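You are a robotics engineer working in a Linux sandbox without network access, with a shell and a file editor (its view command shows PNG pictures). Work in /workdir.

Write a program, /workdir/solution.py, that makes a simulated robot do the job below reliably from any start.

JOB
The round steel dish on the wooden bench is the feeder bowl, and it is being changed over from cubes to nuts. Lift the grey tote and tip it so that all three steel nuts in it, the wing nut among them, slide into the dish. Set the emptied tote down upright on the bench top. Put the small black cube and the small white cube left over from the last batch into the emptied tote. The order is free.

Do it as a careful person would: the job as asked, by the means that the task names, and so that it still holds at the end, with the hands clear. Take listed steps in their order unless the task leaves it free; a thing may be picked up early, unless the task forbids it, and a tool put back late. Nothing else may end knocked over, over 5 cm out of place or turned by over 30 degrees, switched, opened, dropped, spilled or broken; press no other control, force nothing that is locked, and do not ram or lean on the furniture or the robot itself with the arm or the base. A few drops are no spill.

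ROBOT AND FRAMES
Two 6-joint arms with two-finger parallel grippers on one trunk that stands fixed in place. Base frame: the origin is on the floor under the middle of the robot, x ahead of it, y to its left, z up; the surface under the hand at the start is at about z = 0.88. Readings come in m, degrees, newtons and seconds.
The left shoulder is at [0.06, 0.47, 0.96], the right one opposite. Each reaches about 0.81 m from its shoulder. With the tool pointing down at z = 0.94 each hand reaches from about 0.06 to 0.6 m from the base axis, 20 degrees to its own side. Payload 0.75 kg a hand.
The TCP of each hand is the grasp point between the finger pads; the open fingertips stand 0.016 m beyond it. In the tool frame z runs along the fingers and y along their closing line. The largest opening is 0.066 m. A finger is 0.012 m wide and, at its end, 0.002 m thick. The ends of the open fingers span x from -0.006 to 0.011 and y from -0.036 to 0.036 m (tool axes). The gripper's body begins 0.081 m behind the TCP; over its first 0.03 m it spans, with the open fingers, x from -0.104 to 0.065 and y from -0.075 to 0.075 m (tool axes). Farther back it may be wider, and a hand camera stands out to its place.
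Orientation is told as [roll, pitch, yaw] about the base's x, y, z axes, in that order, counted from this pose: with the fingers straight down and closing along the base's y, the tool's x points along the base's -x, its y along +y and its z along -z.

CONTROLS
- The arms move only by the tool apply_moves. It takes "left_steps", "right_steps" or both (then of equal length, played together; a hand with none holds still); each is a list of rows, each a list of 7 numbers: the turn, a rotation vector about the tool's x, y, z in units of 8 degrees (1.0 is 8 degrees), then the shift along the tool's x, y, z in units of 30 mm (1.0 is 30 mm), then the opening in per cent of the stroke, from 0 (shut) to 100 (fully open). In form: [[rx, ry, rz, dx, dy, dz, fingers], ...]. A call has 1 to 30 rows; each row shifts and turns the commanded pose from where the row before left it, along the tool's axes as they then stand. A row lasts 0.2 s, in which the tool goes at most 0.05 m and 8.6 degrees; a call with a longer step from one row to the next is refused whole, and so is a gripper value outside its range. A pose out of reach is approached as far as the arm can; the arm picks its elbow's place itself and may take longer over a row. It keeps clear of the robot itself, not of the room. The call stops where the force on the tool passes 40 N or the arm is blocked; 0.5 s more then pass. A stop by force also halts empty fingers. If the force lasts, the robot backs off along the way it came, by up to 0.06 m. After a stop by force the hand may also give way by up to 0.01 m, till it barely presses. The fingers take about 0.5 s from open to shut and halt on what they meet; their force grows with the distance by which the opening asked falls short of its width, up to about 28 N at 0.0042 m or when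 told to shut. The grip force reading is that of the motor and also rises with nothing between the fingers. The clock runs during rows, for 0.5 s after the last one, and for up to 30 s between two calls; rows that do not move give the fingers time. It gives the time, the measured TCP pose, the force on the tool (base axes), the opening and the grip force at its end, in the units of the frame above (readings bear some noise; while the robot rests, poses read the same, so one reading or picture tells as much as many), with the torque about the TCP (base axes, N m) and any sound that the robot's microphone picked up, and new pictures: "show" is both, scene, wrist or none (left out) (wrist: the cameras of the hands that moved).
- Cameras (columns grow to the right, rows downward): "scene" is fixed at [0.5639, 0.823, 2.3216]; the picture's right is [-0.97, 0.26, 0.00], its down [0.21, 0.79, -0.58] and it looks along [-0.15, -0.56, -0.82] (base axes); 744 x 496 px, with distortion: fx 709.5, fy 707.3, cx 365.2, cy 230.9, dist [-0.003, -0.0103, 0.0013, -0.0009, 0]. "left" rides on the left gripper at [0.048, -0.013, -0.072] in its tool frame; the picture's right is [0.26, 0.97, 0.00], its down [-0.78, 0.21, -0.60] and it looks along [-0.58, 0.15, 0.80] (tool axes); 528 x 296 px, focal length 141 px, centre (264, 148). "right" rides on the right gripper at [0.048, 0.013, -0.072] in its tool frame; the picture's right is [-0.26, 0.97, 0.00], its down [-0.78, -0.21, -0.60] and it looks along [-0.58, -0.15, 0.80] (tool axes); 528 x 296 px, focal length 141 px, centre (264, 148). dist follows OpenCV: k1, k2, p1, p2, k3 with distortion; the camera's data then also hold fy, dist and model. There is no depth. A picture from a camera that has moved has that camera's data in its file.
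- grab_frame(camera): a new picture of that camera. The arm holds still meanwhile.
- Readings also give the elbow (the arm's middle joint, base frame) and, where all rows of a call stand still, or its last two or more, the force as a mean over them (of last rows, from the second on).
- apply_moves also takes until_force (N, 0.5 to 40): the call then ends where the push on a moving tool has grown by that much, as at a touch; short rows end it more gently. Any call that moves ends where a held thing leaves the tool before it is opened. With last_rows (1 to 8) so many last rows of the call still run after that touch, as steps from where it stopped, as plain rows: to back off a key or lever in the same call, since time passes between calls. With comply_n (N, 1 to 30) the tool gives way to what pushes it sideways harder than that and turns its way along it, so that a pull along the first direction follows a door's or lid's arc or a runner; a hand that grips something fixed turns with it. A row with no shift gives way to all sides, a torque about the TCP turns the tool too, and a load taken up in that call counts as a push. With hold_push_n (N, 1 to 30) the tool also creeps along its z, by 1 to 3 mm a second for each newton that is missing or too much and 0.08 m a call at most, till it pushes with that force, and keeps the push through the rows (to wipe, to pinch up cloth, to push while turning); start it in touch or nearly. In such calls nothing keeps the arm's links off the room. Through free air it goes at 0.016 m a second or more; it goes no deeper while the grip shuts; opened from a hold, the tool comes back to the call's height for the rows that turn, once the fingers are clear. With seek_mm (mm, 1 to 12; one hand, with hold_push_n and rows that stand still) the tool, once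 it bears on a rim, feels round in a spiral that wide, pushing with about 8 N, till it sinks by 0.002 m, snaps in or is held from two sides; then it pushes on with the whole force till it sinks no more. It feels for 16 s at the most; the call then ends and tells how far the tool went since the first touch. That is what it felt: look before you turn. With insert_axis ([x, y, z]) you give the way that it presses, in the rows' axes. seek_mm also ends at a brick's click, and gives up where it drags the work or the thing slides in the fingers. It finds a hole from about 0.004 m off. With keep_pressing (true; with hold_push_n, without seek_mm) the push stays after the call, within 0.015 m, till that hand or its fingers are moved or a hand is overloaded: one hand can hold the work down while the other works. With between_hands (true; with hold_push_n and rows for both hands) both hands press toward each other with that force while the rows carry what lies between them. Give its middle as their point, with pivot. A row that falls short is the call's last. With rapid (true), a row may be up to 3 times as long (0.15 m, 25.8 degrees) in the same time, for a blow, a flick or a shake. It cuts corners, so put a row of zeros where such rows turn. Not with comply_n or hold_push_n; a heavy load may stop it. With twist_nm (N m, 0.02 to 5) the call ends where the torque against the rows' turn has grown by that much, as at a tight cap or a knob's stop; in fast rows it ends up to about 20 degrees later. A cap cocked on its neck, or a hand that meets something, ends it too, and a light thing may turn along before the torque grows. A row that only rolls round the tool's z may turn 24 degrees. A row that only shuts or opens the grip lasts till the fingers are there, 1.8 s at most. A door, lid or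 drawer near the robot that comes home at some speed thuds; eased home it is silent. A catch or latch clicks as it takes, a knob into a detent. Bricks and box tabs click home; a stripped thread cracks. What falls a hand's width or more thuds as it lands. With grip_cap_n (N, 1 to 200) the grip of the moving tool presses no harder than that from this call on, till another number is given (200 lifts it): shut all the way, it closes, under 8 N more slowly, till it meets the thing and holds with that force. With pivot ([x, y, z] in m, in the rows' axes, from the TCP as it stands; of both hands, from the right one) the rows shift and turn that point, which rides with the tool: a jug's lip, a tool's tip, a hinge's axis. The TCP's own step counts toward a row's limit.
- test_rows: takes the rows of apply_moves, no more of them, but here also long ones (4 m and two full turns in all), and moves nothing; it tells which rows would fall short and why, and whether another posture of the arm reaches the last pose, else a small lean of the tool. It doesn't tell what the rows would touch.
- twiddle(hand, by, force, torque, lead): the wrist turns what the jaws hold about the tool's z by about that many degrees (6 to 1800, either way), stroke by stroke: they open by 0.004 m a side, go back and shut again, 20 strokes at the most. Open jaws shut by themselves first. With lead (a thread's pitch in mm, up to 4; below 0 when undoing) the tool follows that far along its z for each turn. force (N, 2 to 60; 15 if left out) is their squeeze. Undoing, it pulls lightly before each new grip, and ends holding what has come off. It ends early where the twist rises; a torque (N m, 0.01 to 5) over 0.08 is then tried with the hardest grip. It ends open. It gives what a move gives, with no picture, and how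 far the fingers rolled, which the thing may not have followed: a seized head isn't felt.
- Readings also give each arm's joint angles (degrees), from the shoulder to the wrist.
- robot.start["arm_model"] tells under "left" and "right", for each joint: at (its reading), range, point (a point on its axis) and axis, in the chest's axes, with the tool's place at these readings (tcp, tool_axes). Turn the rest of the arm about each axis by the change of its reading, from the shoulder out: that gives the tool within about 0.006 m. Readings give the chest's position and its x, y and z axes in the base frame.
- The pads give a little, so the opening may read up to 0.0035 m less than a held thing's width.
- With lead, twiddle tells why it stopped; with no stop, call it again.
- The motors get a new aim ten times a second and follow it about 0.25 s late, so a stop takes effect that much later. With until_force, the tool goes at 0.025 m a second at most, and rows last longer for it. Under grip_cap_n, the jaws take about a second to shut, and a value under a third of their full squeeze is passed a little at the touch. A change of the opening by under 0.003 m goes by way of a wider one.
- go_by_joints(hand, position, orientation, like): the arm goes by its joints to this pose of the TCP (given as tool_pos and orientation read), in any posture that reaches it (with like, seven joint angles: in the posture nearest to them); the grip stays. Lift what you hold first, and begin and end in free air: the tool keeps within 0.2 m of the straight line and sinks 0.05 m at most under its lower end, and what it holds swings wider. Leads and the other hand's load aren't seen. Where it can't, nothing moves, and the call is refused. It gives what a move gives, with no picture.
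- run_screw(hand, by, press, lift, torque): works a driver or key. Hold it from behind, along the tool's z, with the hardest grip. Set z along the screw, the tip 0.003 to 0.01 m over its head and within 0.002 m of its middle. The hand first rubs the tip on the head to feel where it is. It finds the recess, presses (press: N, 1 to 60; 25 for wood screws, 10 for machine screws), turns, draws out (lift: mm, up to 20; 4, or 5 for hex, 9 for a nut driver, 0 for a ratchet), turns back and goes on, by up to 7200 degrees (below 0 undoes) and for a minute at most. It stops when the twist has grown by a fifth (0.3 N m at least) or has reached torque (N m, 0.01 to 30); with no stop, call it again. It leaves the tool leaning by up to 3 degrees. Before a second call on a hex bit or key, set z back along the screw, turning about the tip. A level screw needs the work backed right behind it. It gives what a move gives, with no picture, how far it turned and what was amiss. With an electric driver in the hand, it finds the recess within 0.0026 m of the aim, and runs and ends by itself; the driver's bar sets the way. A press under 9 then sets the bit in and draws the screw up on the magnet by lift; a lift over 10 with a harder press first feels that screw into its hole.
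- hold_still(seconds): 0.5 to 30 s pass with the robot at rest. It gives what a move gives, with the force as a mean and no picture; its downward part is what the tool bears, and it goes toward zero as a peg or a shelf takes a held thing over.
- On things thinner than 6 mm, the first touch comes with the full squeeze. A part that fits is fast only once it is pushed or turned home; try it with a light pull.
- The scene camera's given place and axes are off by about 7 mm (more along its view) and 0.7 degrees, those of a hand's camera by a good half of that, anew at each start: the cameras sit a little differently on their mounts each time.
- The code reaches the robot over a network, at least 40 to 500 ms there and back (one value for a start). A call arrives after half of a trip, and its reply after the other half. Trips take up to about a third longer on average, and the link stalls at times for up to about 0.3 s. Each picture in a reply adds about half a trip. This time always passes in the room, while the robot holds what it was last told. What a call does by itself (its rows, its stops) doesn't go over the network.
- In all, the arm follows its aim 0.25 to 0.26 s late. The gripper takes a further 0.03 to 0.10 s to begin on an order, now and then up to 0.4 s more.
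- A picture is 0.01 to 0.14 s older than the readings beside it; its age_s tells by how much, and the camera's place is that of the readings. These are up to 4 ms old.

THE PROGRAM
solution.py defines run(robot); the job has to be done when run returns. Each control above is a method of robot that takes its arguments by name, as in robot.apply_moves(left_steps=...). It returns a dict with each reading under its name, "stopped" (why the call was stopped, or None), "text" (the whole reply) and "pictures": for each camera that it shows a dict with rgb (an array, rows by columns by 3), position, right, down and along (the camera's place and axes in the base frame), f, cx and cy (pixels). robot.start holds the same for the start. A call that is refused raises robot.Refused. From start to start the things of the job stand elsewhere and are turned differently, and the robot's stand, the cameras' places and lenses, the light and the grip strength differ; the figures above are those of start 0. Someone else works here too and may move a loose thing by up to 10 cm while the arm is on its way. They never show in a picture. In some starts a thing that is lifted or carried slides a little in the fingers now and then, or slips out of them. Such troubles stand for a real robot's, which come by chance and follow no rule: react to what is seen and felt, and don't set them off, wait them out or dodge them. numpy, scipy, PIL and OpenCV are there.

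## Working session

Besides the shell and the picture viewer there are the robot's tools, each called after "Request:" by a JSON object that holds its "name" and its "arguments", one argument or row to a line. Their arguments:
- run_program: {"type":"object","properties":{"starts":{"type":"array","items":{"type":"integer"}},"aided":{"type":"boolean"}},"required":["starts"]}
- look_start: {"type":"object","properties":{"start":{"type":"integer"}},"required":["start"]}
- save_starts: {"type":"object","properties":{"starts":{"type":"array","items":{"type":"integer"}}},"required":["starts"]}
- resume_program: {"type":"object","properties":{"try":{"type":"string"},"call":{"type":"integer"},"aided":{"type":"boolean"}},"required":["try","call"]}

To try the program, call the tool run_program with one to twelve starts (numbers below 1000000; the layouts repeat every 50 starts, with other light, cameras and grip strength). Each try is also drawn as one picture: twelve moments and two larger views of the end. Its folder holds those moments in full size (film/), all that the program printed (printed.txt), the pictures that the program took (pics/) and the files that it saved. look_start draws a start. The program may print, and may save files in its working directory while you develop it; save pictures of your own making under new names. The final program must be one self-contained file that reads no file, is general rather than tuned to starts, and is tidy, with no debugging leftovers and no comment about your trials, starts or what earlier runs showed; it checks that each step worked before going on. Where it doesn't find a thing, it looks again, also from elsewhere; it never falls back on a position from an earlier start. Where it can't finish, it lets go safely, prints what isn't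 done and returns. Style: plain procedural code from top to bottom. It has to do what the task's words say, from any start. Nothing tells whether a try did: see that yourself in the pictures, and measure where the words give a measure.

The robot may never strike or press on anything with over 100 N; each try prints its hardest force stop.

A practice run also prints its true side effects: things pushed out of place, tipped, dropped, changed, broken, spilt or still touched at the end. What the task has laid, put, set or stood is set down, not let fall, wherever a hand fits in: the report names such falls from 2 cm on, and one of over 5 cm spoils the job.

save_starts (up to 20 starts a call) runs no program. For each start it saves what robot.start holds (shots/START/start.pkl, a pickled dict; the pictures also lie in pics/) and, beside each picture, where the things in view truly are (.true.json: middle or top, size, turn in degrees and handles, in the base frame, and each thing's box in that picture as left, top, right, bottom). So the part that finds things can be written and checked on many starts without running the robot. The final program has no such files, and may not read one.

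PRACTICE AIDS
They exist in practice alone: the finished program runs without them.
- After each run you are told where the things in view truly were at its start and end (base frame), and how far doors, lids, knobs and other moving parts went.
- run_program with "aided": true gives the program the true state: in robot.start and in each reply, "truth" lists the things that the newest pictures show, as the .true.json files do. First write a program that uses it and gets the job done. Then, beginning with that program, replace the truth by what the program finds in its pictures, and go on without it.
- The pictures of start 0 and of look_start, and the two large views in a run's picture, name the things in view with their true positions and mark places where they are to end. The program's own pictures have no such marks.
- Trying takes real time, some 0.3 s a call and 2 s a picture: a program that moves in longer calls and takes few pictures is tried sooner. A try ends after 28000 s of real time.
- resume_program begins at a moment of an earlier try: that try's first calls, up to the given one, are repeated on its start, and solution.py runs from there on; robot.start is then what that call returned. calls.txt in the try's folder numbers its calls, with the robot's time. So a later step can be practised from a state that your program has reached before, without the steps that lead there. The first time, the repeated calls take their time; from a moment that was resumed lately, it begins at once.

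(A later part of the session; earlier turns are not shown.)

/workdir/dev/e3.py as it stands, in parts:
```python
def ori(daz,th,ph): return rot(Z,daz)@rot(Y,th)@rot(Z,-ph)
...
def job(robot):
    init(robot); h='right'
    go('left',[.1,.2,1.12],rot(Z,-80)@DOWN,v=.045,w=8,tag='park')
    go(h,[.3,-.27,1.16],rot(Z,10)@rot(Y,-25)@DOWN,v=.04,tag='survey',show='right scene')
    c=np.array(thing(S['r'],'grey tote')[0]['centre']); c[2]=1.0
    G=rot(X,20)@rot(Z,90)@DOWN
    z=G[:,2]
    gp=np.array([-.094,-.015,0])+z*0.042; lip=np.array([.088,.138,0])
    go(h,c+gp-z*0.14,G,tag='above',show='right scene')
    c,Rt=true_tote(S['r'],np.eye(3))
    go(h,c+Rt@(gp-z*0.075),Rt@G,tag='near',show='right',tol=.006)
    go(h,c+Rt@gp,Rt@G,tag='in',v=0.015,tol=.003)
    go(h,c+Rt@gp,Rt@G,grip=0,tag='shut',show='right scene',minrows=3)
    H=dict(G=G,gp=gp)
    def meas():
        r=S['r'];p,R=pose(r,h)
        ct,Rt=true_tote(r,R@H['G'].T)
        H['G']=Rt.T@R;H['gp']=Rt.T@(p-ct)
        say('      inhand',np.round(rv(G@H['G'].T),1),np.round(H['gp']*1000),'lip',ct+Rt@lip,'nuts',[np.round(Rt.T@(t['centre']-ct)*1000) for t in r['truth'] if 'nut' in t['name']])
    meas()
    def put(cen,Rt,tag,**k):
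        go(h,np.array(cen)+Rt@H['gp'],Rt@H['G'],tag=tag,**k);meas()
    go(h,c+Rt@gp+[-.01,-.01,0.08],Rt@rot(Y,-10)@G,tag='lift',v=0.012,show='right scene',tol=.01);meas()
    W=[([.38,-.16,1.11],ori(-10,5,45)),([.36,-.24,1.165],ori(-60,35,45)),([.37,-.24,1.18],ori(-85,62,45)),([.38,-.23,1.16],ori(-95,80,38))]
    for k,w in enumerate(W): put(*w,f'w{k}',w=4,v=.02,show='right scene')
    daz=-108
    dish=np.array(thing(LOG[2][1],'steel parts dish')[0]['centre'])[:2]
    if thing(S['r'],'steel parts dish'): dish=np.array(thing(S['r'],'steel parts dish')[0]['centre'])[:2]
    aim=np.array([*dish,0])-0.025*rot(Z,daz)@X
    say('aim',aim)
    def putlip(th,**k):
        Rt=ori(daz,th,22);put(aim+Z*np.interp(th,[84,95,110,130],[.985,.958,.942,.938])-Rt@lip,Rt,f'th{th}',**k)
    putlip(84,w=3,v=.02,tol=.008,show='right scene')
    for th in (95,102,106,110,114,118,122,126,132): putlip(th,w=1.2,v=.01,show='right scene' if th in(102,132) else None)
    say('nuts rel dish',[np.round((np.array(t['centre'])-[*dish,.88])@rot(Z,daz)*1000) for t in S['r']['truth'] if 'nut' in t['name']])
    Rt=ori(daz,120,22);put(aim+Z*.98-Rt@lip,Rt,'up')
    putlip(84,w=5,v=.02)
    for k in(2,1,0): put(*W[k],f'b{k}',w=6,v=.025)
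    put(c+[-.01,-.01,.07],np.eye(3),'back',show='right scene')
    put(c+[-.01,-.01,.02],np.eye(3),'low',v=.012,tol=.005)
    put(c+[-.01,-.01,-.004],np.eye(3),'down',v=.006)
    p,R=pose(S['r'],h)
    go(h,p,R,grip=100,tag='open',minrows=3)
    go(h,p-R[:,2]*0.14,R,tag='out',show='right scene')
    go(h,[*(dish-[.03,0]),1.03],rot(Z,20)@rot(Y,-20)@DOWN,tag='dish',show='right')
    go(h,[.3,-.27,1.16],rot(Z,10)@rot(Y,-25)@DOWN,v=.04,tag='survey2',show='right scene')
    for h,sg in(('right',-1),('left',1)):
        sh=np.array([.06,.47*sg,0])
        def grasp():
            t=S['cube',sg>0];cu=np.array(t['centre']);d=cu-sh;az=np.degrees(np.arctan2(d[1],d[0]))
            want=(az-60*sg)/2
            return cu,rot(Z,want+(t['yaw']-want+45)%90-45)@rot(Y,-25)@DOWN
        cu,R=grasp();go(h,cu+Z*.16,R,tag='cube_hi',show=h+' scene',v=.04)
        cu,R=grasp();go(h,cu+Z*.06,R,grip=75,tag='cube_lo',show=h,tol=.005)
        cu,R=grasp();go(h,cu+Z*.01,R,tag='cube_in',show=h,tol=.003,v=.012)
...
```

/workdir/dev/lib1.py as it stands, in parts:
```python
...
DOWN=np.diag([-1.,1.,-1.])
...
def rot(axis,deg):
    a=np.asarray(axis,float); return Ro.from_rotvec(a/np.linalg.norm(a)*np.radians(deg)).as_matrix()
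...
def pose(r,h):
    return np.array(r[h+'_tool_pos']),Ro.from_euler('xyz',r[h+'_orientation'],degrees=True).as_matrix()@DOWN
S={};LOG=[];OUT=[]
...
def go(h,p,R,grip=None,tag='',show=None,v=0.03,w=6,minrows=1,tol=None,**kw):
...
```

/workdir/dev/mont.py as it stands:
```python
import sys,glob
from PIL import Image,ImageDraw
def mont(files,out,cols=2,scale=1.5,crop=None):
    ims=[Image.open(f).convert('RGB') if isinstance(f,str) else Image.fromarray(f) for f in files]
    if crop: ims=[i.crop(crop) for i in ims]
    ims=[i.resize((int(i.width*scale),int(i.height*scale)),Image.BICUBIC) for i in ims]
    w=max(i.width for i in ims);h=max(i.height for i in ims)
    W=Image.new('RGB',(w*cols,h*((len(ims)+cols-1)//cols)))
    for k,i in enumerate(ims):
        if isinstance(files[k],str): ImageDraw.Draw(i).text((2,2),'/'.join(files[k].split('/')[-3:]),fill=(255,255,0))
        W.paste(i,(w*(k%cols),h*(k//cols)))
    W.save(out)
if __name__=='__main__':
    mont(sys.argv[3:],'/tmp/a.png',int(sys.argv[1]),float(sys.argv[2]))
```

```bash
cd /workdir/dev; python3 - <<'E'
s=open('e3.py').read()
s=s.replace("G=rot(X,20)","G=rot(X,24)").replace("go(h,c+gp-z*0.14,G,tag='above'","go(h,c+gp-z*0.14-Y*.05,G,tag='above'")
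s=s.replace("c+Rt@(gp-z*0.075)","c+Rt@(gp-z*0.075-Y*.015)")
s=s.replace("c+Rt@gp+[-.01,-.01,0.08],Rt@rot(Y,-10)@G","c+Rt@gp+[-.03,-.02,0.075],Rt@rot(Y,-10)@G").replace("tol=.01);meas()","tol=.01);meas();H['G']=rot(Y,-7)@G;H['gp']=gp")
s=s.replace("W=[([.38,-.16,1.11],ori(-10,5,45)),([.36,-.24,1.165],ori(-60,35,45)),([.37,-.24,1.18],ori(-85,62,45)),([.38,-.23,1.16],ori(-95,80,38))]","W=[([.37,-.18,1.11],ori(-10,5,45)),([.34,-.27,1.165],ori(-60,35,45)),([.35,-.26,1.18],ori(-85,62,45)),([.37,-.24,1.16],ori(-98,80,38))]")
s=s.replace("    aim=np.array([*dish,0])","    daz=np.degrees(np.arctan2(dish[1]+.47,dish[0]-.06))-134\n    aim=np.array([*dish,0])")
s=s.replace("    putlip(84,w=3,v=.02,tol=.008,show='right scene')","""    putlip(84,w=3,v=.02,tol=.008,show='right scene')
    for rel,dist,zc,el in((35,.40,1.02,14),(50,.42,1.06,20)):
        az=daz+rel
        RL=rot(Z,az)@rot(Y,el-90)@DOWN
        cam=np.array([*dish,zc])-rot(Z,az)@X*dist
        go('left',cam-RL@[.048,-.013,-.072],RL,tag='lview',show='left scene',tol=.01)""")
s=s.replace("show='right scene' if th in(102,132)","show='right scene left' if th in(102,114,132)")
s=s.replace("    Rt=ori(daz,120,22)","    go('left',[.1,.2,1.12],rot(Z,-80)@DOWN,v=.045,w=8,tag='park')\n    Rt=ori(daz,120,22)")
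a=s.index("    put(c+[-.01,-.01,.07]");b=s.index("    p,R=pose(S['r'],h)\n    go(h,p,R,grip=100")
s=s[:a]+"""    go(h,c+gp+[-.03,-.02,0.075],rot(Y,-10)@G,tag='back',show='right scene');meas()
    go(h,c+gp+[-.03,-.01,-.004],G,tag='down',v=.01);meas()
"""+s[b:]
s=s.replace("go(h,p-R[:,2]*0.14,R,tag='out'","go(h,p-R[:,2]*0.14-Y*.05,R,tag='out'")
s=s[:s.index("    for h,sg in(('right',-1)")]
open('e4.py','w').write(s)
E
cat lib1.py e4.py > ../solution.py
```

```text
(no output)
```

Request:
{"name": "run_program", "arguments": {
  "starts": [3,15,21,47,14,38],
  "aided": true
}}

```text
start 3: the program ran to its end; ended at 89 s after 76 calls; force stops 1, the hardest at 40 N; side effects: none; picture: runs/007_start3/film.png
truly, at the start (base frame, m): grey tote middle [0.47, 0.05, 0.94], turned -90.0 degrees; steel parts dish middle [0.602, -0.247, 0.903], turned -80.0 degrees; nut middle [0.47, 0.05, 0.888], turned -90.0 degrees; wing nut middle [0.5, 0.025, 0.894], turned -90.0 degrees; nut middle [0.47, 0.0, 0.888], turned -90.0 degrees; side bench top top [0.588, -0.07, 0.88], turned -90.0 degrees; cube middle [0.334, -0.146, 0.892], turned 156.0 degrees; cube middle [0.511, 0.256, 0.892], turned -134.0 degrees; pen middle [0.368, 0.794, 0.961], turned -93.0 degrees; pen middle [0.368, 0.836, 0.961], turned -88.0 degrees; cube middle [0.276, 0.796, 0.897], turned -89.0 degrees; spray bottle trigger middle [0.732, 0.402, 1.105], turned to -0.0 degrees (shut 0.0, open 20.0)
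truly, at the end (base frame, m): grey tote middle [0.433, 0.05, 0.94], turned -85.0 degrees; steel parts dish middle [0.602, -0.247, 0.903], turned -80.0 degrees; nut middle [0.623, -0.295, 0.905], turned 122.0 degrees; wing nut middle [0.651, -0.223, 0.904], turned 94.0 degrees; nut middle [0.607, -0.253, 0.9], turned 177.0 degrees; side bench top top [0.588, -0.07, 0.88], turned -90.0 degrees; cube middle [0.317, -0.172, 0.892], turned 161.0 degrees; cube middle [0.511, 0.256, 0.892], turned -134.0 degrees; microfibre cloth middle [0.483, -0.413, 0.883], its own corners [[0.336, -0.28, 0.883], [0.347, -0.54, 0.883], [0.613, -0.536, 0.883], [0.602, -0.277, 0.881]], 100% lying open; lid middle [0.75, -0.27, 1.09], turned -90.0 degrees
truly, parts that move: spray bottle trigger turns from 0 (shut) to 20 (open) degrees: -0 at the start, -0 to -0 on the way, -0 at the end; socket switch turns from -7 (shut) to 7 (open) degrees: -7 at the start, -7 to -7 on the way, -7 at the end; second socket switch turns from -7 (shut) to 7 (open) degrees: 7 at the start, 7 to 7 on the way, 7 at the end; desk lamp switch slides from 0 (shut) to 2 (open) mm: -0 at the start, -0 to -0 on the way, -0 at the end

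start 15: the program ran to its end; ended at 88 s after 76 calls; force stops 1, the hardest at 40 N; side effects: none; picture: runs/007_start15/film.png
truly, at the start (base frame, m): grey tote middle [0.47, 0.05, 0.94], turned -90.0 degrees; steel parts dish middle [0.614, -0.264, 0.903], turned 4.0 degrees; nut middle [0.47, 0.05, 0.888], turned -90.0 degrees; wing nut middle [0.5, 0.025, 0.894], turned -90.0 degrees; nut middle [0.47, 0.0, 0.888], turned -90.0 degrees; side bench top top [0.588, -0.07, 0.88], turned -90.0 degrees; cube middle [0.317, -0.281, 0.892], turned -10.0 degrees; cube middle [0.488, 0.254, 0.892], turned 16.0 degrees; pen middle [0.368, 0.794, 0.961], turned -93.0 degrees; pen middle [0.368, 0.836, 0.961], turned -88.0 degrees; cube middle [0.276, 0.796, 0.897], turned -89.0 degrees; spray bottle trigger middle [0.732, 0.402, 1.105], turned to -0.0 degrees (shut 0.0, open 20.0)
truly, at the end (base frame, m): grey tote middle [0.432, 0.04, 0.94], turned -90.0 degrees; steel parts dish middle [0.614, -0.264, 0.903], turned 4.0 degrees; nut middle [0.631, -0.29, 0.904], turned 12.0 degrees; wing nut middle [0.593, -0.295, 0.903], turned -80.0 degrees; nut middle [0.641, -0.31, 0.905], turned -60.0 degrees; side bench top top [0.588, -0.07, 0.88], turned -90.0 degrees; cube middle [0.317, -0.281, 0.892], turned -10.0 degrees; cube middle [0.488, 0.254, 0.892], turned 16.0 degrees; microfibre cloth middle [0.483, -0.413, 0.883], its own corners [[0.336, -0.28, 0.883], [0.347, -0.54, 0.883], [0.613, -0.536, 0.883], [0.602, -0.277, 0.881]], 100% lying open
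truly, parts that move: spray bottle trigger turns from 0 (shut) to 20 (open) degrees: -0 at the start, -0 to -0 on the way, -0 at the end; kitchen scale tare button slides from 0 (shut) to 2 (open) mm: -0 at the start, -0 to -0 on the way, -0 at the end; second socket switch turns from -7 (shut) to 7 (open) degrees: 7 at the start, 7 to 7 on the way, 7 at the end; socket switch turns from -7 (shut) to 7 (open) degrees: -7 at the start, -7 to -7 on the way, -7 at the end

start 21: the program ran to its end; ended at 100 s after 76 calls; force stops 0; side effects: none; picture: runs/007_start21/film.png
truly, at the start (base frame, m): grey tote middle [0.42, 0.0, 0.94], turned -90.0 degrees; steel parts dish middle [0.466, -0.324, 0.904], turned 4.0 degrees; nut middle [0.42, 0.0, 0.888], turned -90.0 degrees; wing nut middle [0.45, -0.025, 0.894], turned -90.0 degrees; nut middle [0.42, -0.05, 0.888], turned -90.0 degrees; side bench top top [0.538, -0.12, 0.88], turned -90.0 degrees; cube middle [0.241, -0.291, 0.892], turned 53.0 degrees; cube middle [0.423, 0.198, 0.892], turned -123.0 degrees; pen middle [0.318, 0.744, 0.961], turned -93.0 degrees; pen middle [0.318, 0.786, 0.961], turned -88.0 degrees; cube middle [0.226, 0.746, 0.897], turned -89.0 degrees; spray bottle trigger middle [0.682, 0.352, 1.105], turned to -0.0 degrees (shut 0.0, open 20.0); microfibre cloth middle [0.433, -0.462, 0.883], its own corners [[0.286, -0.33, 0.883], [0.297, -0.59, 0.883], [0.563, -0.584, 0.883], [0.551, -0.325, 0.886]], 100% lying open; worn pen middle [0.318, 0.828, 0.961], turned -96.0 degrees; cube middle [0.226, 0.788, 0.897], turned -91.0 degrees; lid middle [0.7, -0.32, 1.09], turned -90.0 degrees
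truly, at the end (base frame, m): grey tote middle [0.395, -0.026, 0.94], turned -96.0 degrees; steel parts dish middle [0.466, -0.324, 0.904], turned 4.0 degrees; nut middle [0.491, -0.3, 0.899], turned -106.0 degrees; wing nut middle [0.427, -0.306, 0.903], turned -106.0 degrees; nut middle [0.416, -0.31, 0.9], turned -143.0 degrees; side bench top top [0.538, -0.12, 0.88], turned -90.0 degrees; cube middle [0.241, -0.291, 0.892], turned 53.0 degrees; cube middle [0.423, 0.198, 0.892], turned -123.0 degrees; exercise card middle [0.6, 0.03, 0.88], turned -96.0 degrees; microfibre cloth middle [0.433, -0.462, 0.883], its own corners [[0.286, -0.33, 0.883], [0.297, -0.59, 0.883], [0.563, -0.584, 0.883], [0.551, -0.325, 0.886]], 100% lying open; lid middle [0.7, -0.32, 1.09], turned -90.0 degrees; right side bench drawer middle [0.418, -0.349, 0.759], slid to 0.0 (shut 0.0, open 0.385); ink pad middle [0.73, -0.07, 0.888], turned -90.0 degrees; water bottle middle [0.7, -0.32, 0.986], turned -90.0 degrees; sponge middle [0.7, 0.17, 0.896]
truly, parts that move: spray bottle trigger turns from 0 (shut) to 20 (open) degrees: -0 at the start, -0 to -0 on the way, -0 at the end; right side bench drawer slides from 0 (shut) to 385 (open) mm: 0 at the start, 0 to 0 on the way, 0 at the end; left side bench drawer slides from 0 (shut) to 385 (open) mm: 0 at the start, 0 to 0 on the way, 0 at the end

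start 47: the program ran to its end; ended at 102 s after 80 calls; force stops 3, the hardest at 40 N; side effects: spare cube2 on the floor; dish was pushed out of place; box was dropped, not set down; picture: runs/007_start47/film.png
truly, at the start (base frame, m): grey tote middle [0.42, 0.05, 0.94], turned -90.0 degrees; steel parts dish middle [0.567, -0.193, 0.901], turned 88.0 degrees; nut middle [0.42, 0.05, 0.888], turned -90.0 degrees; wing nut middle [0.45, 0.025, 0.894], turned -90.0 degrees; nut middle [0.42, 0.0, 0.888], turned -90.0 degrees; side bench top top [0.538, -0.07, 0.88], turned -90.0 degrees; cube middle [0.271, -0.166, 0.892], turned -59.0 degrees; cube middle [0.432, 0.268, 0.892], turned -125.0 degrees
truly, at the end (base frame, m): grey tote middle [0.311, -0.121, 0.94], turned 176.0 degrees; steel parts dish middle [0.556, -0.286, 0.901], turned 86.0 degrees; nut middle [0.565, -0.16, 0.888], turned 68.0 degrees; wing nut middle [0.529, -0.255, 0.899], turned 33.0 degrees; nut middle [0.571, -0.186, 0.888], turned 123.0 degrees; side bench top top [0.538, -0.07, 0.88], turned -90.0 degrees; cube middle [0.432, 0.268, 0.892], turned -125.0 degrees
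truly, parts that move: spray bottle trigger turns from 0 (shut) to 20 (open) degrees: -0 at the start, -0 to -0 on the way, -0 at the end; second socket switch turns from -7 (shut) to 7 (open) degrees: 7 at the start, 7 to 7 on the way, 7 at the end; socket switch turns from -7 (shut) to 7 (open) degrees: -7 at the start, -7 to -7 on the way, -7 at the end

start 14: the program ran to its end; ended at 97 s after 80 calls; force stops 0; side effects: none; picture: runs/007_start14/film.png
truly, at the start (base frame, m): grey tote middle [0.42, -0.05, 0.94], turned -90.0 degrees; steel parts dish middle [0.538, -0.339, 0.901], turned 28.0 degrees; nut middle [0.42, -0.05, 0.888], turned -90.0 degrees; wing nut middle [0.45, -0.075, 0.894], turned -90.0 degrees; nut middle [0.42, -0.1, 0.888], turned -90.0 degrees; side bench top top [0.538, -0.17, 0.88], turned -90.0 degrees; cube middle [0.292, -0.299, 0.892], turned 177.0 degrees; cube middle [0.471, 0.156, 0.892], turned -127.0 degrees; pen middle [0.318, 0.694, 0.961], turned -93.0 degrees; pen middle [0.318, 0.736, 0.961], turned -88.0 degrees; cube middle [0.226, 0.696, 0.897], turned -89.0 degrees; worn pen middle [0.318, 0.778, 0.961], turned -96.0 degrees; cube middle [0.226, 0.738, 0.897], turned -91.0 degrees; pen rack middle [0.318, 0.778, 0.914], turned -90.0 degrees; pen middle [0.318, 0.82, 0.961], turned -86.0 degrees; cube pallet middle [0.205, 0.738, 0.886], turned -90.0 degrees
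truly, at the end (base frame, m): grey tote middle [0.386, -0.056, 0.94], turned -91.0 degrees; steel parts dish middle [0.538, -0.339, 0.901], turned 28.0 degrees; nut middle [0.546, -0.315, 0.898], turned -115.0 degrees; wing nut middle [0.537, -0.386, 0.901], turned -161.0 degrees; nut middle [0.533, -0.378, 0.898], turned 76.0 degrees; side bench top top [0.538, -0.17, 0.88], turned -90.0 degrees; cube middle [0.292, -0.299, 0.892], turned 177.0 degrees; cube middle [0.471, 0.156, 0.892], turned -127.0 degrees; microfibre cloth middle [0.433, -0.513, 0.883], its own corners [[0.286, -0.38, 0.883], [0.297, -0.64, 0.883], [0.563, -0.636, 0.883], [0.552, -0.384, 0.887]], 100% lying open; lid middle [0.7, -0.37, 1.09], turned -90.0 degrees
truly, parts that move: second socket switch turns from -7 (shut) to 7 (open) degrees: 7 at the start, 7 to 7 on the way, 7 at the end; socket switch turns from -7 (shut) to 7 (open) degrees: -7 at the start, -7 to -7 on the way, -7 at the end

start 38: the program ran to its end; ended at 76 s after 79 calls; force stops 0; side effects: none; picture: runs/007_start38/film.png
truly, at the start (base frame, m): grey tote middle [0.42, 0.05, 0.94], turned -90.0 degrees; steel parts dish middle [0.477, -0.223, 0.901], turned 31.0 degrees; nut middle [0.42, 0.05, 0.888], turned -90.0 degrees; wing nut middle [0.45, 0.025, 0.894], turned -90.0 degrees; nut middle [0.42, 0.0, 0.888], turned -90.0 degrees; side bench top top [0.538, -0.07, 0.88], turned -90.0 degrees; cube middle [0.295, -0.221, 0.892], turned 9.0 degrees; cube middle [0.321, 0.249, 0.892], turned 37.0 degrees; pen middle [0.318, 0.794, 0.961], turned -93.0 degrees; spray bottle trigger middle [0.682, 0.402, 1.105], turned to -0.0 degrees (shut 0.0, open 20.0); pen middle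 [0.318, 0.836, 0.961], turned -88.0 degrees; cube middle [0.226, 0.796, 0.897], turned -89.0 degrees; microfibre cloth middle [0.433, -0.413, 0.883], its own corners [[0.286, -0.28, 0.883], [0.297, -0.54, 0.883], [0.563, -0.536, 0.883], [0.552, -0.277, 0.886]], 100% lying open
truly, at the end (base frame, m): grey tote middle [0.371, 0.061, 0.94], turned -88.0 degrees; steel parts dish middle [0.477, -0.223, 0.901], turned 31.0 degrees; nut middle [0.492, -0.237, 0.898], turned 129.0 degrees; wing nut middle [0.47, -0.246, 0.899], turned 143.0 degrees; nut middle [0.529, -0.237, 0.902], turned 156.0 degrees; side bench top top [0.538, -0.07, 0.88], turned -90.0 degrees; cube middle [0.295, -0.221, 0.892], turned 9.0 degrees; cube middle [0.321, 0.249, 0.892], turned 37.0 degrees; microfibre cloth middle [0.433, -0.413, 0.883], its own corners [[0.286, -0.28, 0.883], [0.297, -0.54, 0.883], [0.563, -0.536, 0.883], [0.552, -0.277, 0.886]], 100% lying open; exercise card middle [0.6, 0.08, 0.88], turned -96.0 degrees; lid middle [0.7, -0.27, 1.09], turned -90.0 degrees; right side bench drawer middle [0.418, -0.299, 0.759], slid to 0.0 (shut 0.0, open 0.385); water bottle middle [0.7, -0.27, 0.986], turned -90.0 degrees
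truly, parts that move: spray bottle trigger turns from 0 (shut) to 20 (open) degrees: -0 at the start, -0 to -0 on the way, -0 at the end; right side bench drawer slides from 0 (shut) to 385 (open) mm: 0 at the start, 0 to 0 on the way, 0 at the end; left side bench drawer slides from 0 (shut) to 385 (open) mm: 0 at the start, 0 to 0 on the way, 0 at the end
```

```bash
cd /workdir; f(){ grep -vE "^(left_|right|chest|stops so|STOPPED)" runs/007_start$1/out.txt | sed 's/ nuts.*//; s/  */ /g; s/\. / /g; s/\[ /[/g; s/ (the readings.*//' | cut -c1-150; }; f 47 | sed -n '3,24p'; echo; f 3 | grep -B1 -A1 ^stopped; f 15 | grep -B1 -A1 ^stopped; python3 - <<'E'
import pickle,sys
sys.path.insert(0,'/workdir/dev')
from mont import mont
ims=[]
for s in (3,21,14,38):
    L=pickle.load(open(f'/workdir/runs/007_start{s}/log.pkl','rb'))
    for tag,r in L:
        if tag in('lview','th114'): ims+=[r['pictures']['left']['rgb'][::-1,::-1].copy()]
mont(ims,'/tmp/a.png',3,1)
E
```

```text
above t 8.3 p [0.327 -0.062 1.094] err [1 -7 4.] bias [-0 4 -2.] F [-11.5, -14.4, -11.0] w 0.066 q [51 12 0 71 15 77 -40.]
near t 10.3 p [0.325 0.006 1.03 ] err [-1 -1 -0.] bias [1 5 -2.] F [-11.5, -18.5, -5.0] w 0.066 q [56 24 0 65 14 72 -36.]
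in t 12.4 p [0.326 0.053 0.962] err [-0 1 -0.] bias [1 4 -2.] F [-11.8, -21.3, -4.1] w 0.066 q [59 34 0 61 13 64 -35.]
shut t 13.7 p [0.328 0.056 0.962] err [2 4 1.] bias [-1 -0 -3.] F [4.6, 9.0, 7.2] w 0.008 q [59 34 0 61 13 63 -35.]
 inhand [-0.4 0.8 -0.3] [-92 5 -38.] lip [0.508 0.189 1 ]
lift t 16.4 p [0.297 0.035 1.012] err [1 3 -25.] bias [-2 -3 22.] F [10.9, 22.7, -0.7] w 0.0125 q [64 24 0 68 3 64 -28.]
lift t 17.9 p [0.295 0.03 1.027] err [-1 -2 -9.] bias [-1 -1 31.] F [6.8, 14.0, -7.5] w 0.0137 q [64 23 0 68 2 65 -28.]
 inhand [1.6 -0.8 3.2] [-72 4 26.] lip [0.451 0.172 1.029]
w0 t 21.9 p [0.314 -0.096 1.091] err [-1 5 13.] bias [-1 -7 18.] F [10.4, 18.3, 0.4] w 0.0155 q [61 6 0 80 -11 76 25.]
 inhand [-2.2 35.1 1.6] [-98 -12 -4.] lip [0.524 -0.133 0.983]
w1 t 25.3 p [0.348 -0.171 1.196] err [-11 12 -10.] bias [10 -15 28.] F [-16.8, -19.2, -28.9] w 0.0156 q [50 23 0 30 -10 125 42.]
 inhand [15.8 45.1 7 ] [-97 -0 -4.] lip [0.491 -0.308 1.077]
w2 t 26.6 p [0.349 -0.171 1.196] err [-66 48 -43.] bias [15 -15 45.] F [-13.0, -14.8, -23.0] w 0.0156 q [50 23 0 30 -10 126 42.]
 inhand [15.9 44.9 7.2] [-98 1 -4.] lip [0.491 -0.309 1.077]
w3 t 29.2 p [0.369 -0.166 1.207] err [-64 66 -28.] bias [15 -15 45.] F [23.7, 17.3, 17.3] w 0.0156 q [37 15 0 43 18 109 39.]
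 inhand [17.5 43.8 8.3] [-99 1 -2.] lip [0.506 -0.228 1.032]
aim [0.574 -0.169 0 ]
th84 t 31.9 p [0.399 -0.044 1.204] err [-126 86 -4.] bias [15 -15 45.] F [-7.0, -7.9, -9.6] w 0.0156 q [47 34 0 15 14 100 43.]
th84 t 32.8 p [0.4 -0.043 1.204] err [-126 86 -4.] bias [15 -15 45.] F [-7.2, -8.1, -8.6] w 0.0156 q [47 34 0 15 14 100 43.]
th84 t 33.7 p [0.4 -0.043 1.204] err [-126 86 -4.] bias [15 -15 45.] F [-6.1, -6.8, -7.4] w 0.0156 q [47 34 0 15 14 100 43.]
th84 t 34.6 p [0.4 -0.043 1.204] err [-126 86 -4.] bias [15 -15 45.] F [-5.2, -6.8, -6.8] w 0.0156 q [47 34 0 15 14 100 43.]
 inhand [16.9 38.1 7.2] [-100 3 -1.] lip [0.574 -0.086 1.057]

 inhand [-0.3 0.6 2.3] [-87 4 -38.] lip [0.551 0.195 1 ]
stopped in row 7 (right hand): the force on the tool passed its limit at 40 N
lift t 16.4 p [0.355 0.04 0.962] err [9 8 -75.] bias [-3 1 -3.] F [-2.4, -3.0, -1.8] w 0.005 q [57 36 0 58 8 68 -36.]
 inhand [-0.2 1.6 -1.3] [-90 4 -38.] lip [0.557 0.189 1 ]
stopped in row 8 (right hand): the force on the tool passed its limit at 40 N
lift t 16.5 p [0.345 0.035 0.986] err [-1 3 -51.] bias [-2 -1 -4.] F [1.3, 2.3, 0.0] w 0.0058 q [59 32 0 59 6 68 -32.]
```

View /tmp/a.png

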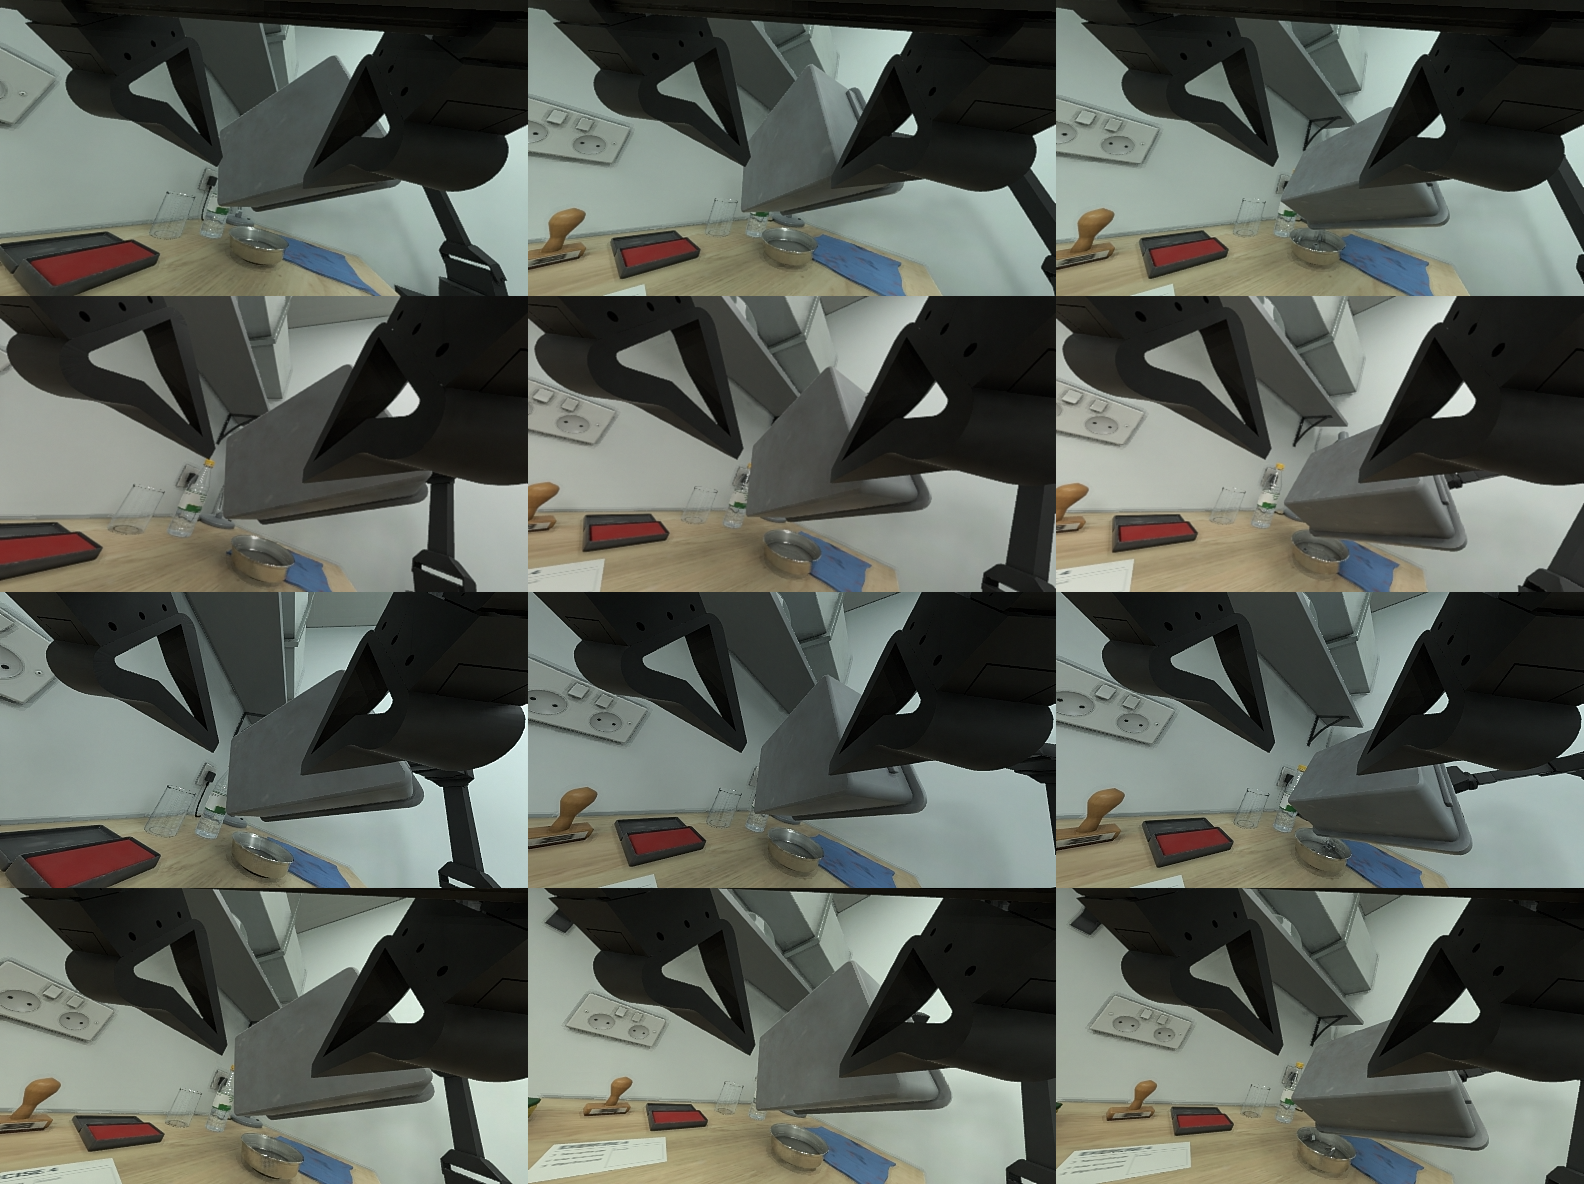

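```bash
cd /workdir; ls; ls dev runs; cat dev/lib1.py; cat dev/kin.py; nproc; free -g
```

```text
dev
pics
runs
shots
solution.py
start0
summ.py
dev:
camerr.py
col.py
e1.py
e2.py
e3.py
e4.py
kin.py
lib0.py
lib1.py
mont.py
plan.py
plan2.py

runs:
004_start1
005_start6
006_start0
006_start12
006_start3
006_start5
006_start8
006_start9
007_start14
007_start15
007_start21
007_start3
007_start38
007_start47
import pickle
import numpy as np
import cv2
from scipy.spatial.transform import Rotation as Ro
from scipy.optimize import least_squares
np.set_printoptions(precision=3,suppress=True,linewidth=250)
DOWN=np.diag([-1.,1.,-1.])
X,Y,Z=np.eye(3)
def rot(axis,deg):
    a=np.asarray(axis,float); return Ro.from_rotvec(a/np.linalg.norm(a)*np.radians(deg)).as_matrix()
def rv(R): return np.degrees(Ro.from_matrix(R).as_rotvec())
def mat(v): return Ro.from_rotvec(np.radians(v)).as_matrix()
def pose(r,h):
    return np.array(r[h+'_tool_pos']),Ro.from_euler('xyz',r[h+'_orientation'],degrees=True).as_matrix()@DOWN
S={};LOG=[];OUT=[]
def say(*a): OUT.append(' '.join(str(x) for x in a))
def init(robot):
    S['robot']=robot; S['r']=robot.start
    for h in('left','right'):
        p,R=pose(robot.start,h)
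        S[h]=dict(p=p,R=R,g=100,dp=np.zeros(3),dr=np.zeros(3))
    LOG.append(('start',robot.start))
def go(h,p,R,grip=None,tag='',show=None,v=0.03,w=6,minrows=1,tol=None,**kw):
    A=S[h];p=np.array(p,float)
    if grip is not None: A['g']=grip
    for it in range(4 if tol else 1):
        pc=p+A['dp'];Rc=mat(A['dr'])@R
        t=rv(A['R'].T@Rc)
        n=int(max(minrows,np.ceil(np.linalg.norm(pc-A['p'])/v),np.ceil(np.linalg.norm(t)/w)))
        rows=[[float(x) for x in(*(t/n/8),*((A['R']@mat(t*i/n)).T@(pc-A['p'])/n/.03),A['g'])] for i in range(n)]
        A['p'],A['R']=pc,Rc
        for i in range(0,n,30):
            r=S['robot'].apply_moves(**{h+'_steps':rows[i:i+30]},**kw)
            if r['stopped']: break
        S['r']=r
        pm,Rm=pose(r,h)
        if r['stopped']:
            say('STOPPED',r['text']);A['p'],A['R']=pm,Rm
        else:
            A['dp']=np.clip(pc-pm,[-.015,-.015,-.012],[.015,.015,.045]);A['dr']=np.clip(rv(Rc@Rm.T),-4,4)
        say(tag,'t',r['t'],'p',pm,'err',np.round((pm-p)*1000),'bias',np.round(A['dp']*1000),'F',r[h+'_ft_force'],'w',r[h+'_grip_width'],'q',np.round(r[h+'_joint angles']))
        if r['stopped'] or not tol or np.linalg.norm(pm-p)<tol: break
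    r=dict(r);r['pictures']={}
    for c in (show or '').split():
        f=S['robot'].grab_frame(camera=c);r['pictures'].update(f['pictures']);r['truth']=f['truth']
    S['r']=r
    for t in r['truth']:
        if t['name']=='cube' and t['centre'][1]<.55: S['cube',t['centre'][1]>0]=t
    LOG.append((tag,r))
    return r
def dump():
    pickle.dump(LOG,open('log.pkl','wb'));open('out.txt','w').write('\n'.join(OUT)+'\n')
def thing(r,name): return [t for t in r['truth'] if t['name']==name]
def true_tote(r,R0):
    t=thing(r,'grey tote')[0]
    def f(v):
        R=mat(v)@R0;a=-R[:,1];n=np.hypot(a[0],a[1])
        return np.r_[((np.degrees(np.arctan2(a[1],a[0]))-t['yaw']+180)%360-180)*n,np.degrees(np.arccos(np.clip(R[2,2],-1,1)))-t['tilt'],(np.abs(R[2])@[.2,.3,.12]-np.diff(t['foot_top_z'])[0])*700,v*.03]
    R=mat(least_squares(f,np.full(3,.1)).x)@R0
    return np.array(t['centre'])+.06*R[:,2],R
import numpy as np
from scipy.spatial.transform import Rotation as Ro
np.set_printoptions(precision=3,suppress=True,linewidth=200)
X,Y,Z=np.eye(3)
DOWN=np.diag([-1.,1.,-1.])
def rot(axis,deg):
    a=np.asarray(axis,float); return Ro.from_rotvec(a/np.linalg.norm(a)*np.radians(deg)).as_matrix()
def ik(p,R,sh=np.array([.06,-.47,.96])):
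    w=p-0.2*R[:,2]-sh
    q1=np.degrees(np.arctan2(w[1],w[0])); r=np.hypot(w[0],w[1]); D=np.linalg.norm(w)
    L1=np.hypot(.3,.06);L2=.3;o=np.degrees(np.arctan2(.06,.3))
    c=(D*D-L1*L1-L2*L2)/(2*L1*L2)
    if abs(c)>1: return np.full(6,np.nan),w+sh
    e=np.arccos(c)
    q2=np.degrees(np.arctan2(r,w[2])-np.arctan2(L2*np.sin(e),L1+L2*np.cos(e)))-o
    q3=np.degrees(e)+o
    F=rot(Z,q1)@rot(Y,q2+q3)   # z along forearm
    a=Ro.from_matrix(F.T@R).as_euler('ZYZ',degrees=True)
    return np.array([q1,q2,q3,*a]),w+sh
if __name__=='__main__':
    print(ik(np.array([0.3285,0.0057,1.069]),Ro.from_euler('xyz',[0.6,-14,89.7],degrees=True).as_matrix()@DOWN),[57.7, 34.7, 37.9, 7.9, 95.8, -30.5])
    # tote axes: x=b, y=a, z=u
    for lam in (20,30):
      G=rot(X,lam)@rot(Z,90)@DOWN; gp=np.array([-.094,0,0])+G[:,2]*0.035; lip=np.array([.088,.138,0])
      for dish in([.44,-.324],[.614,-.26],[.567,-.193]):
        for daz in (-90,-115):
          print(lam,dish,daz)
          for th,ph in((0,40),(30,40),(60,40),(80,30),(95,22),(110,22),(125,22),(140,22)):
            Rt=rot(Z,daz)@rot(Y,th)@rot(Z,-ph)
            low=min((Rt@(np.array([.088,.138,-.12])-lip))[2],0)
            c=np.array([*dish,0.945-low])-Rt@lip
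            p=c+Rt@gp;R=Rt@G
            q,w=ik(p,R)
            print('   ',th,'tcp',p,'wrist',w,'q',np.round(q))
2
               total        used        free      shared  buff/cache   available
Mem:               3           0           2           0           0           3
Swap:              0           0           0
```

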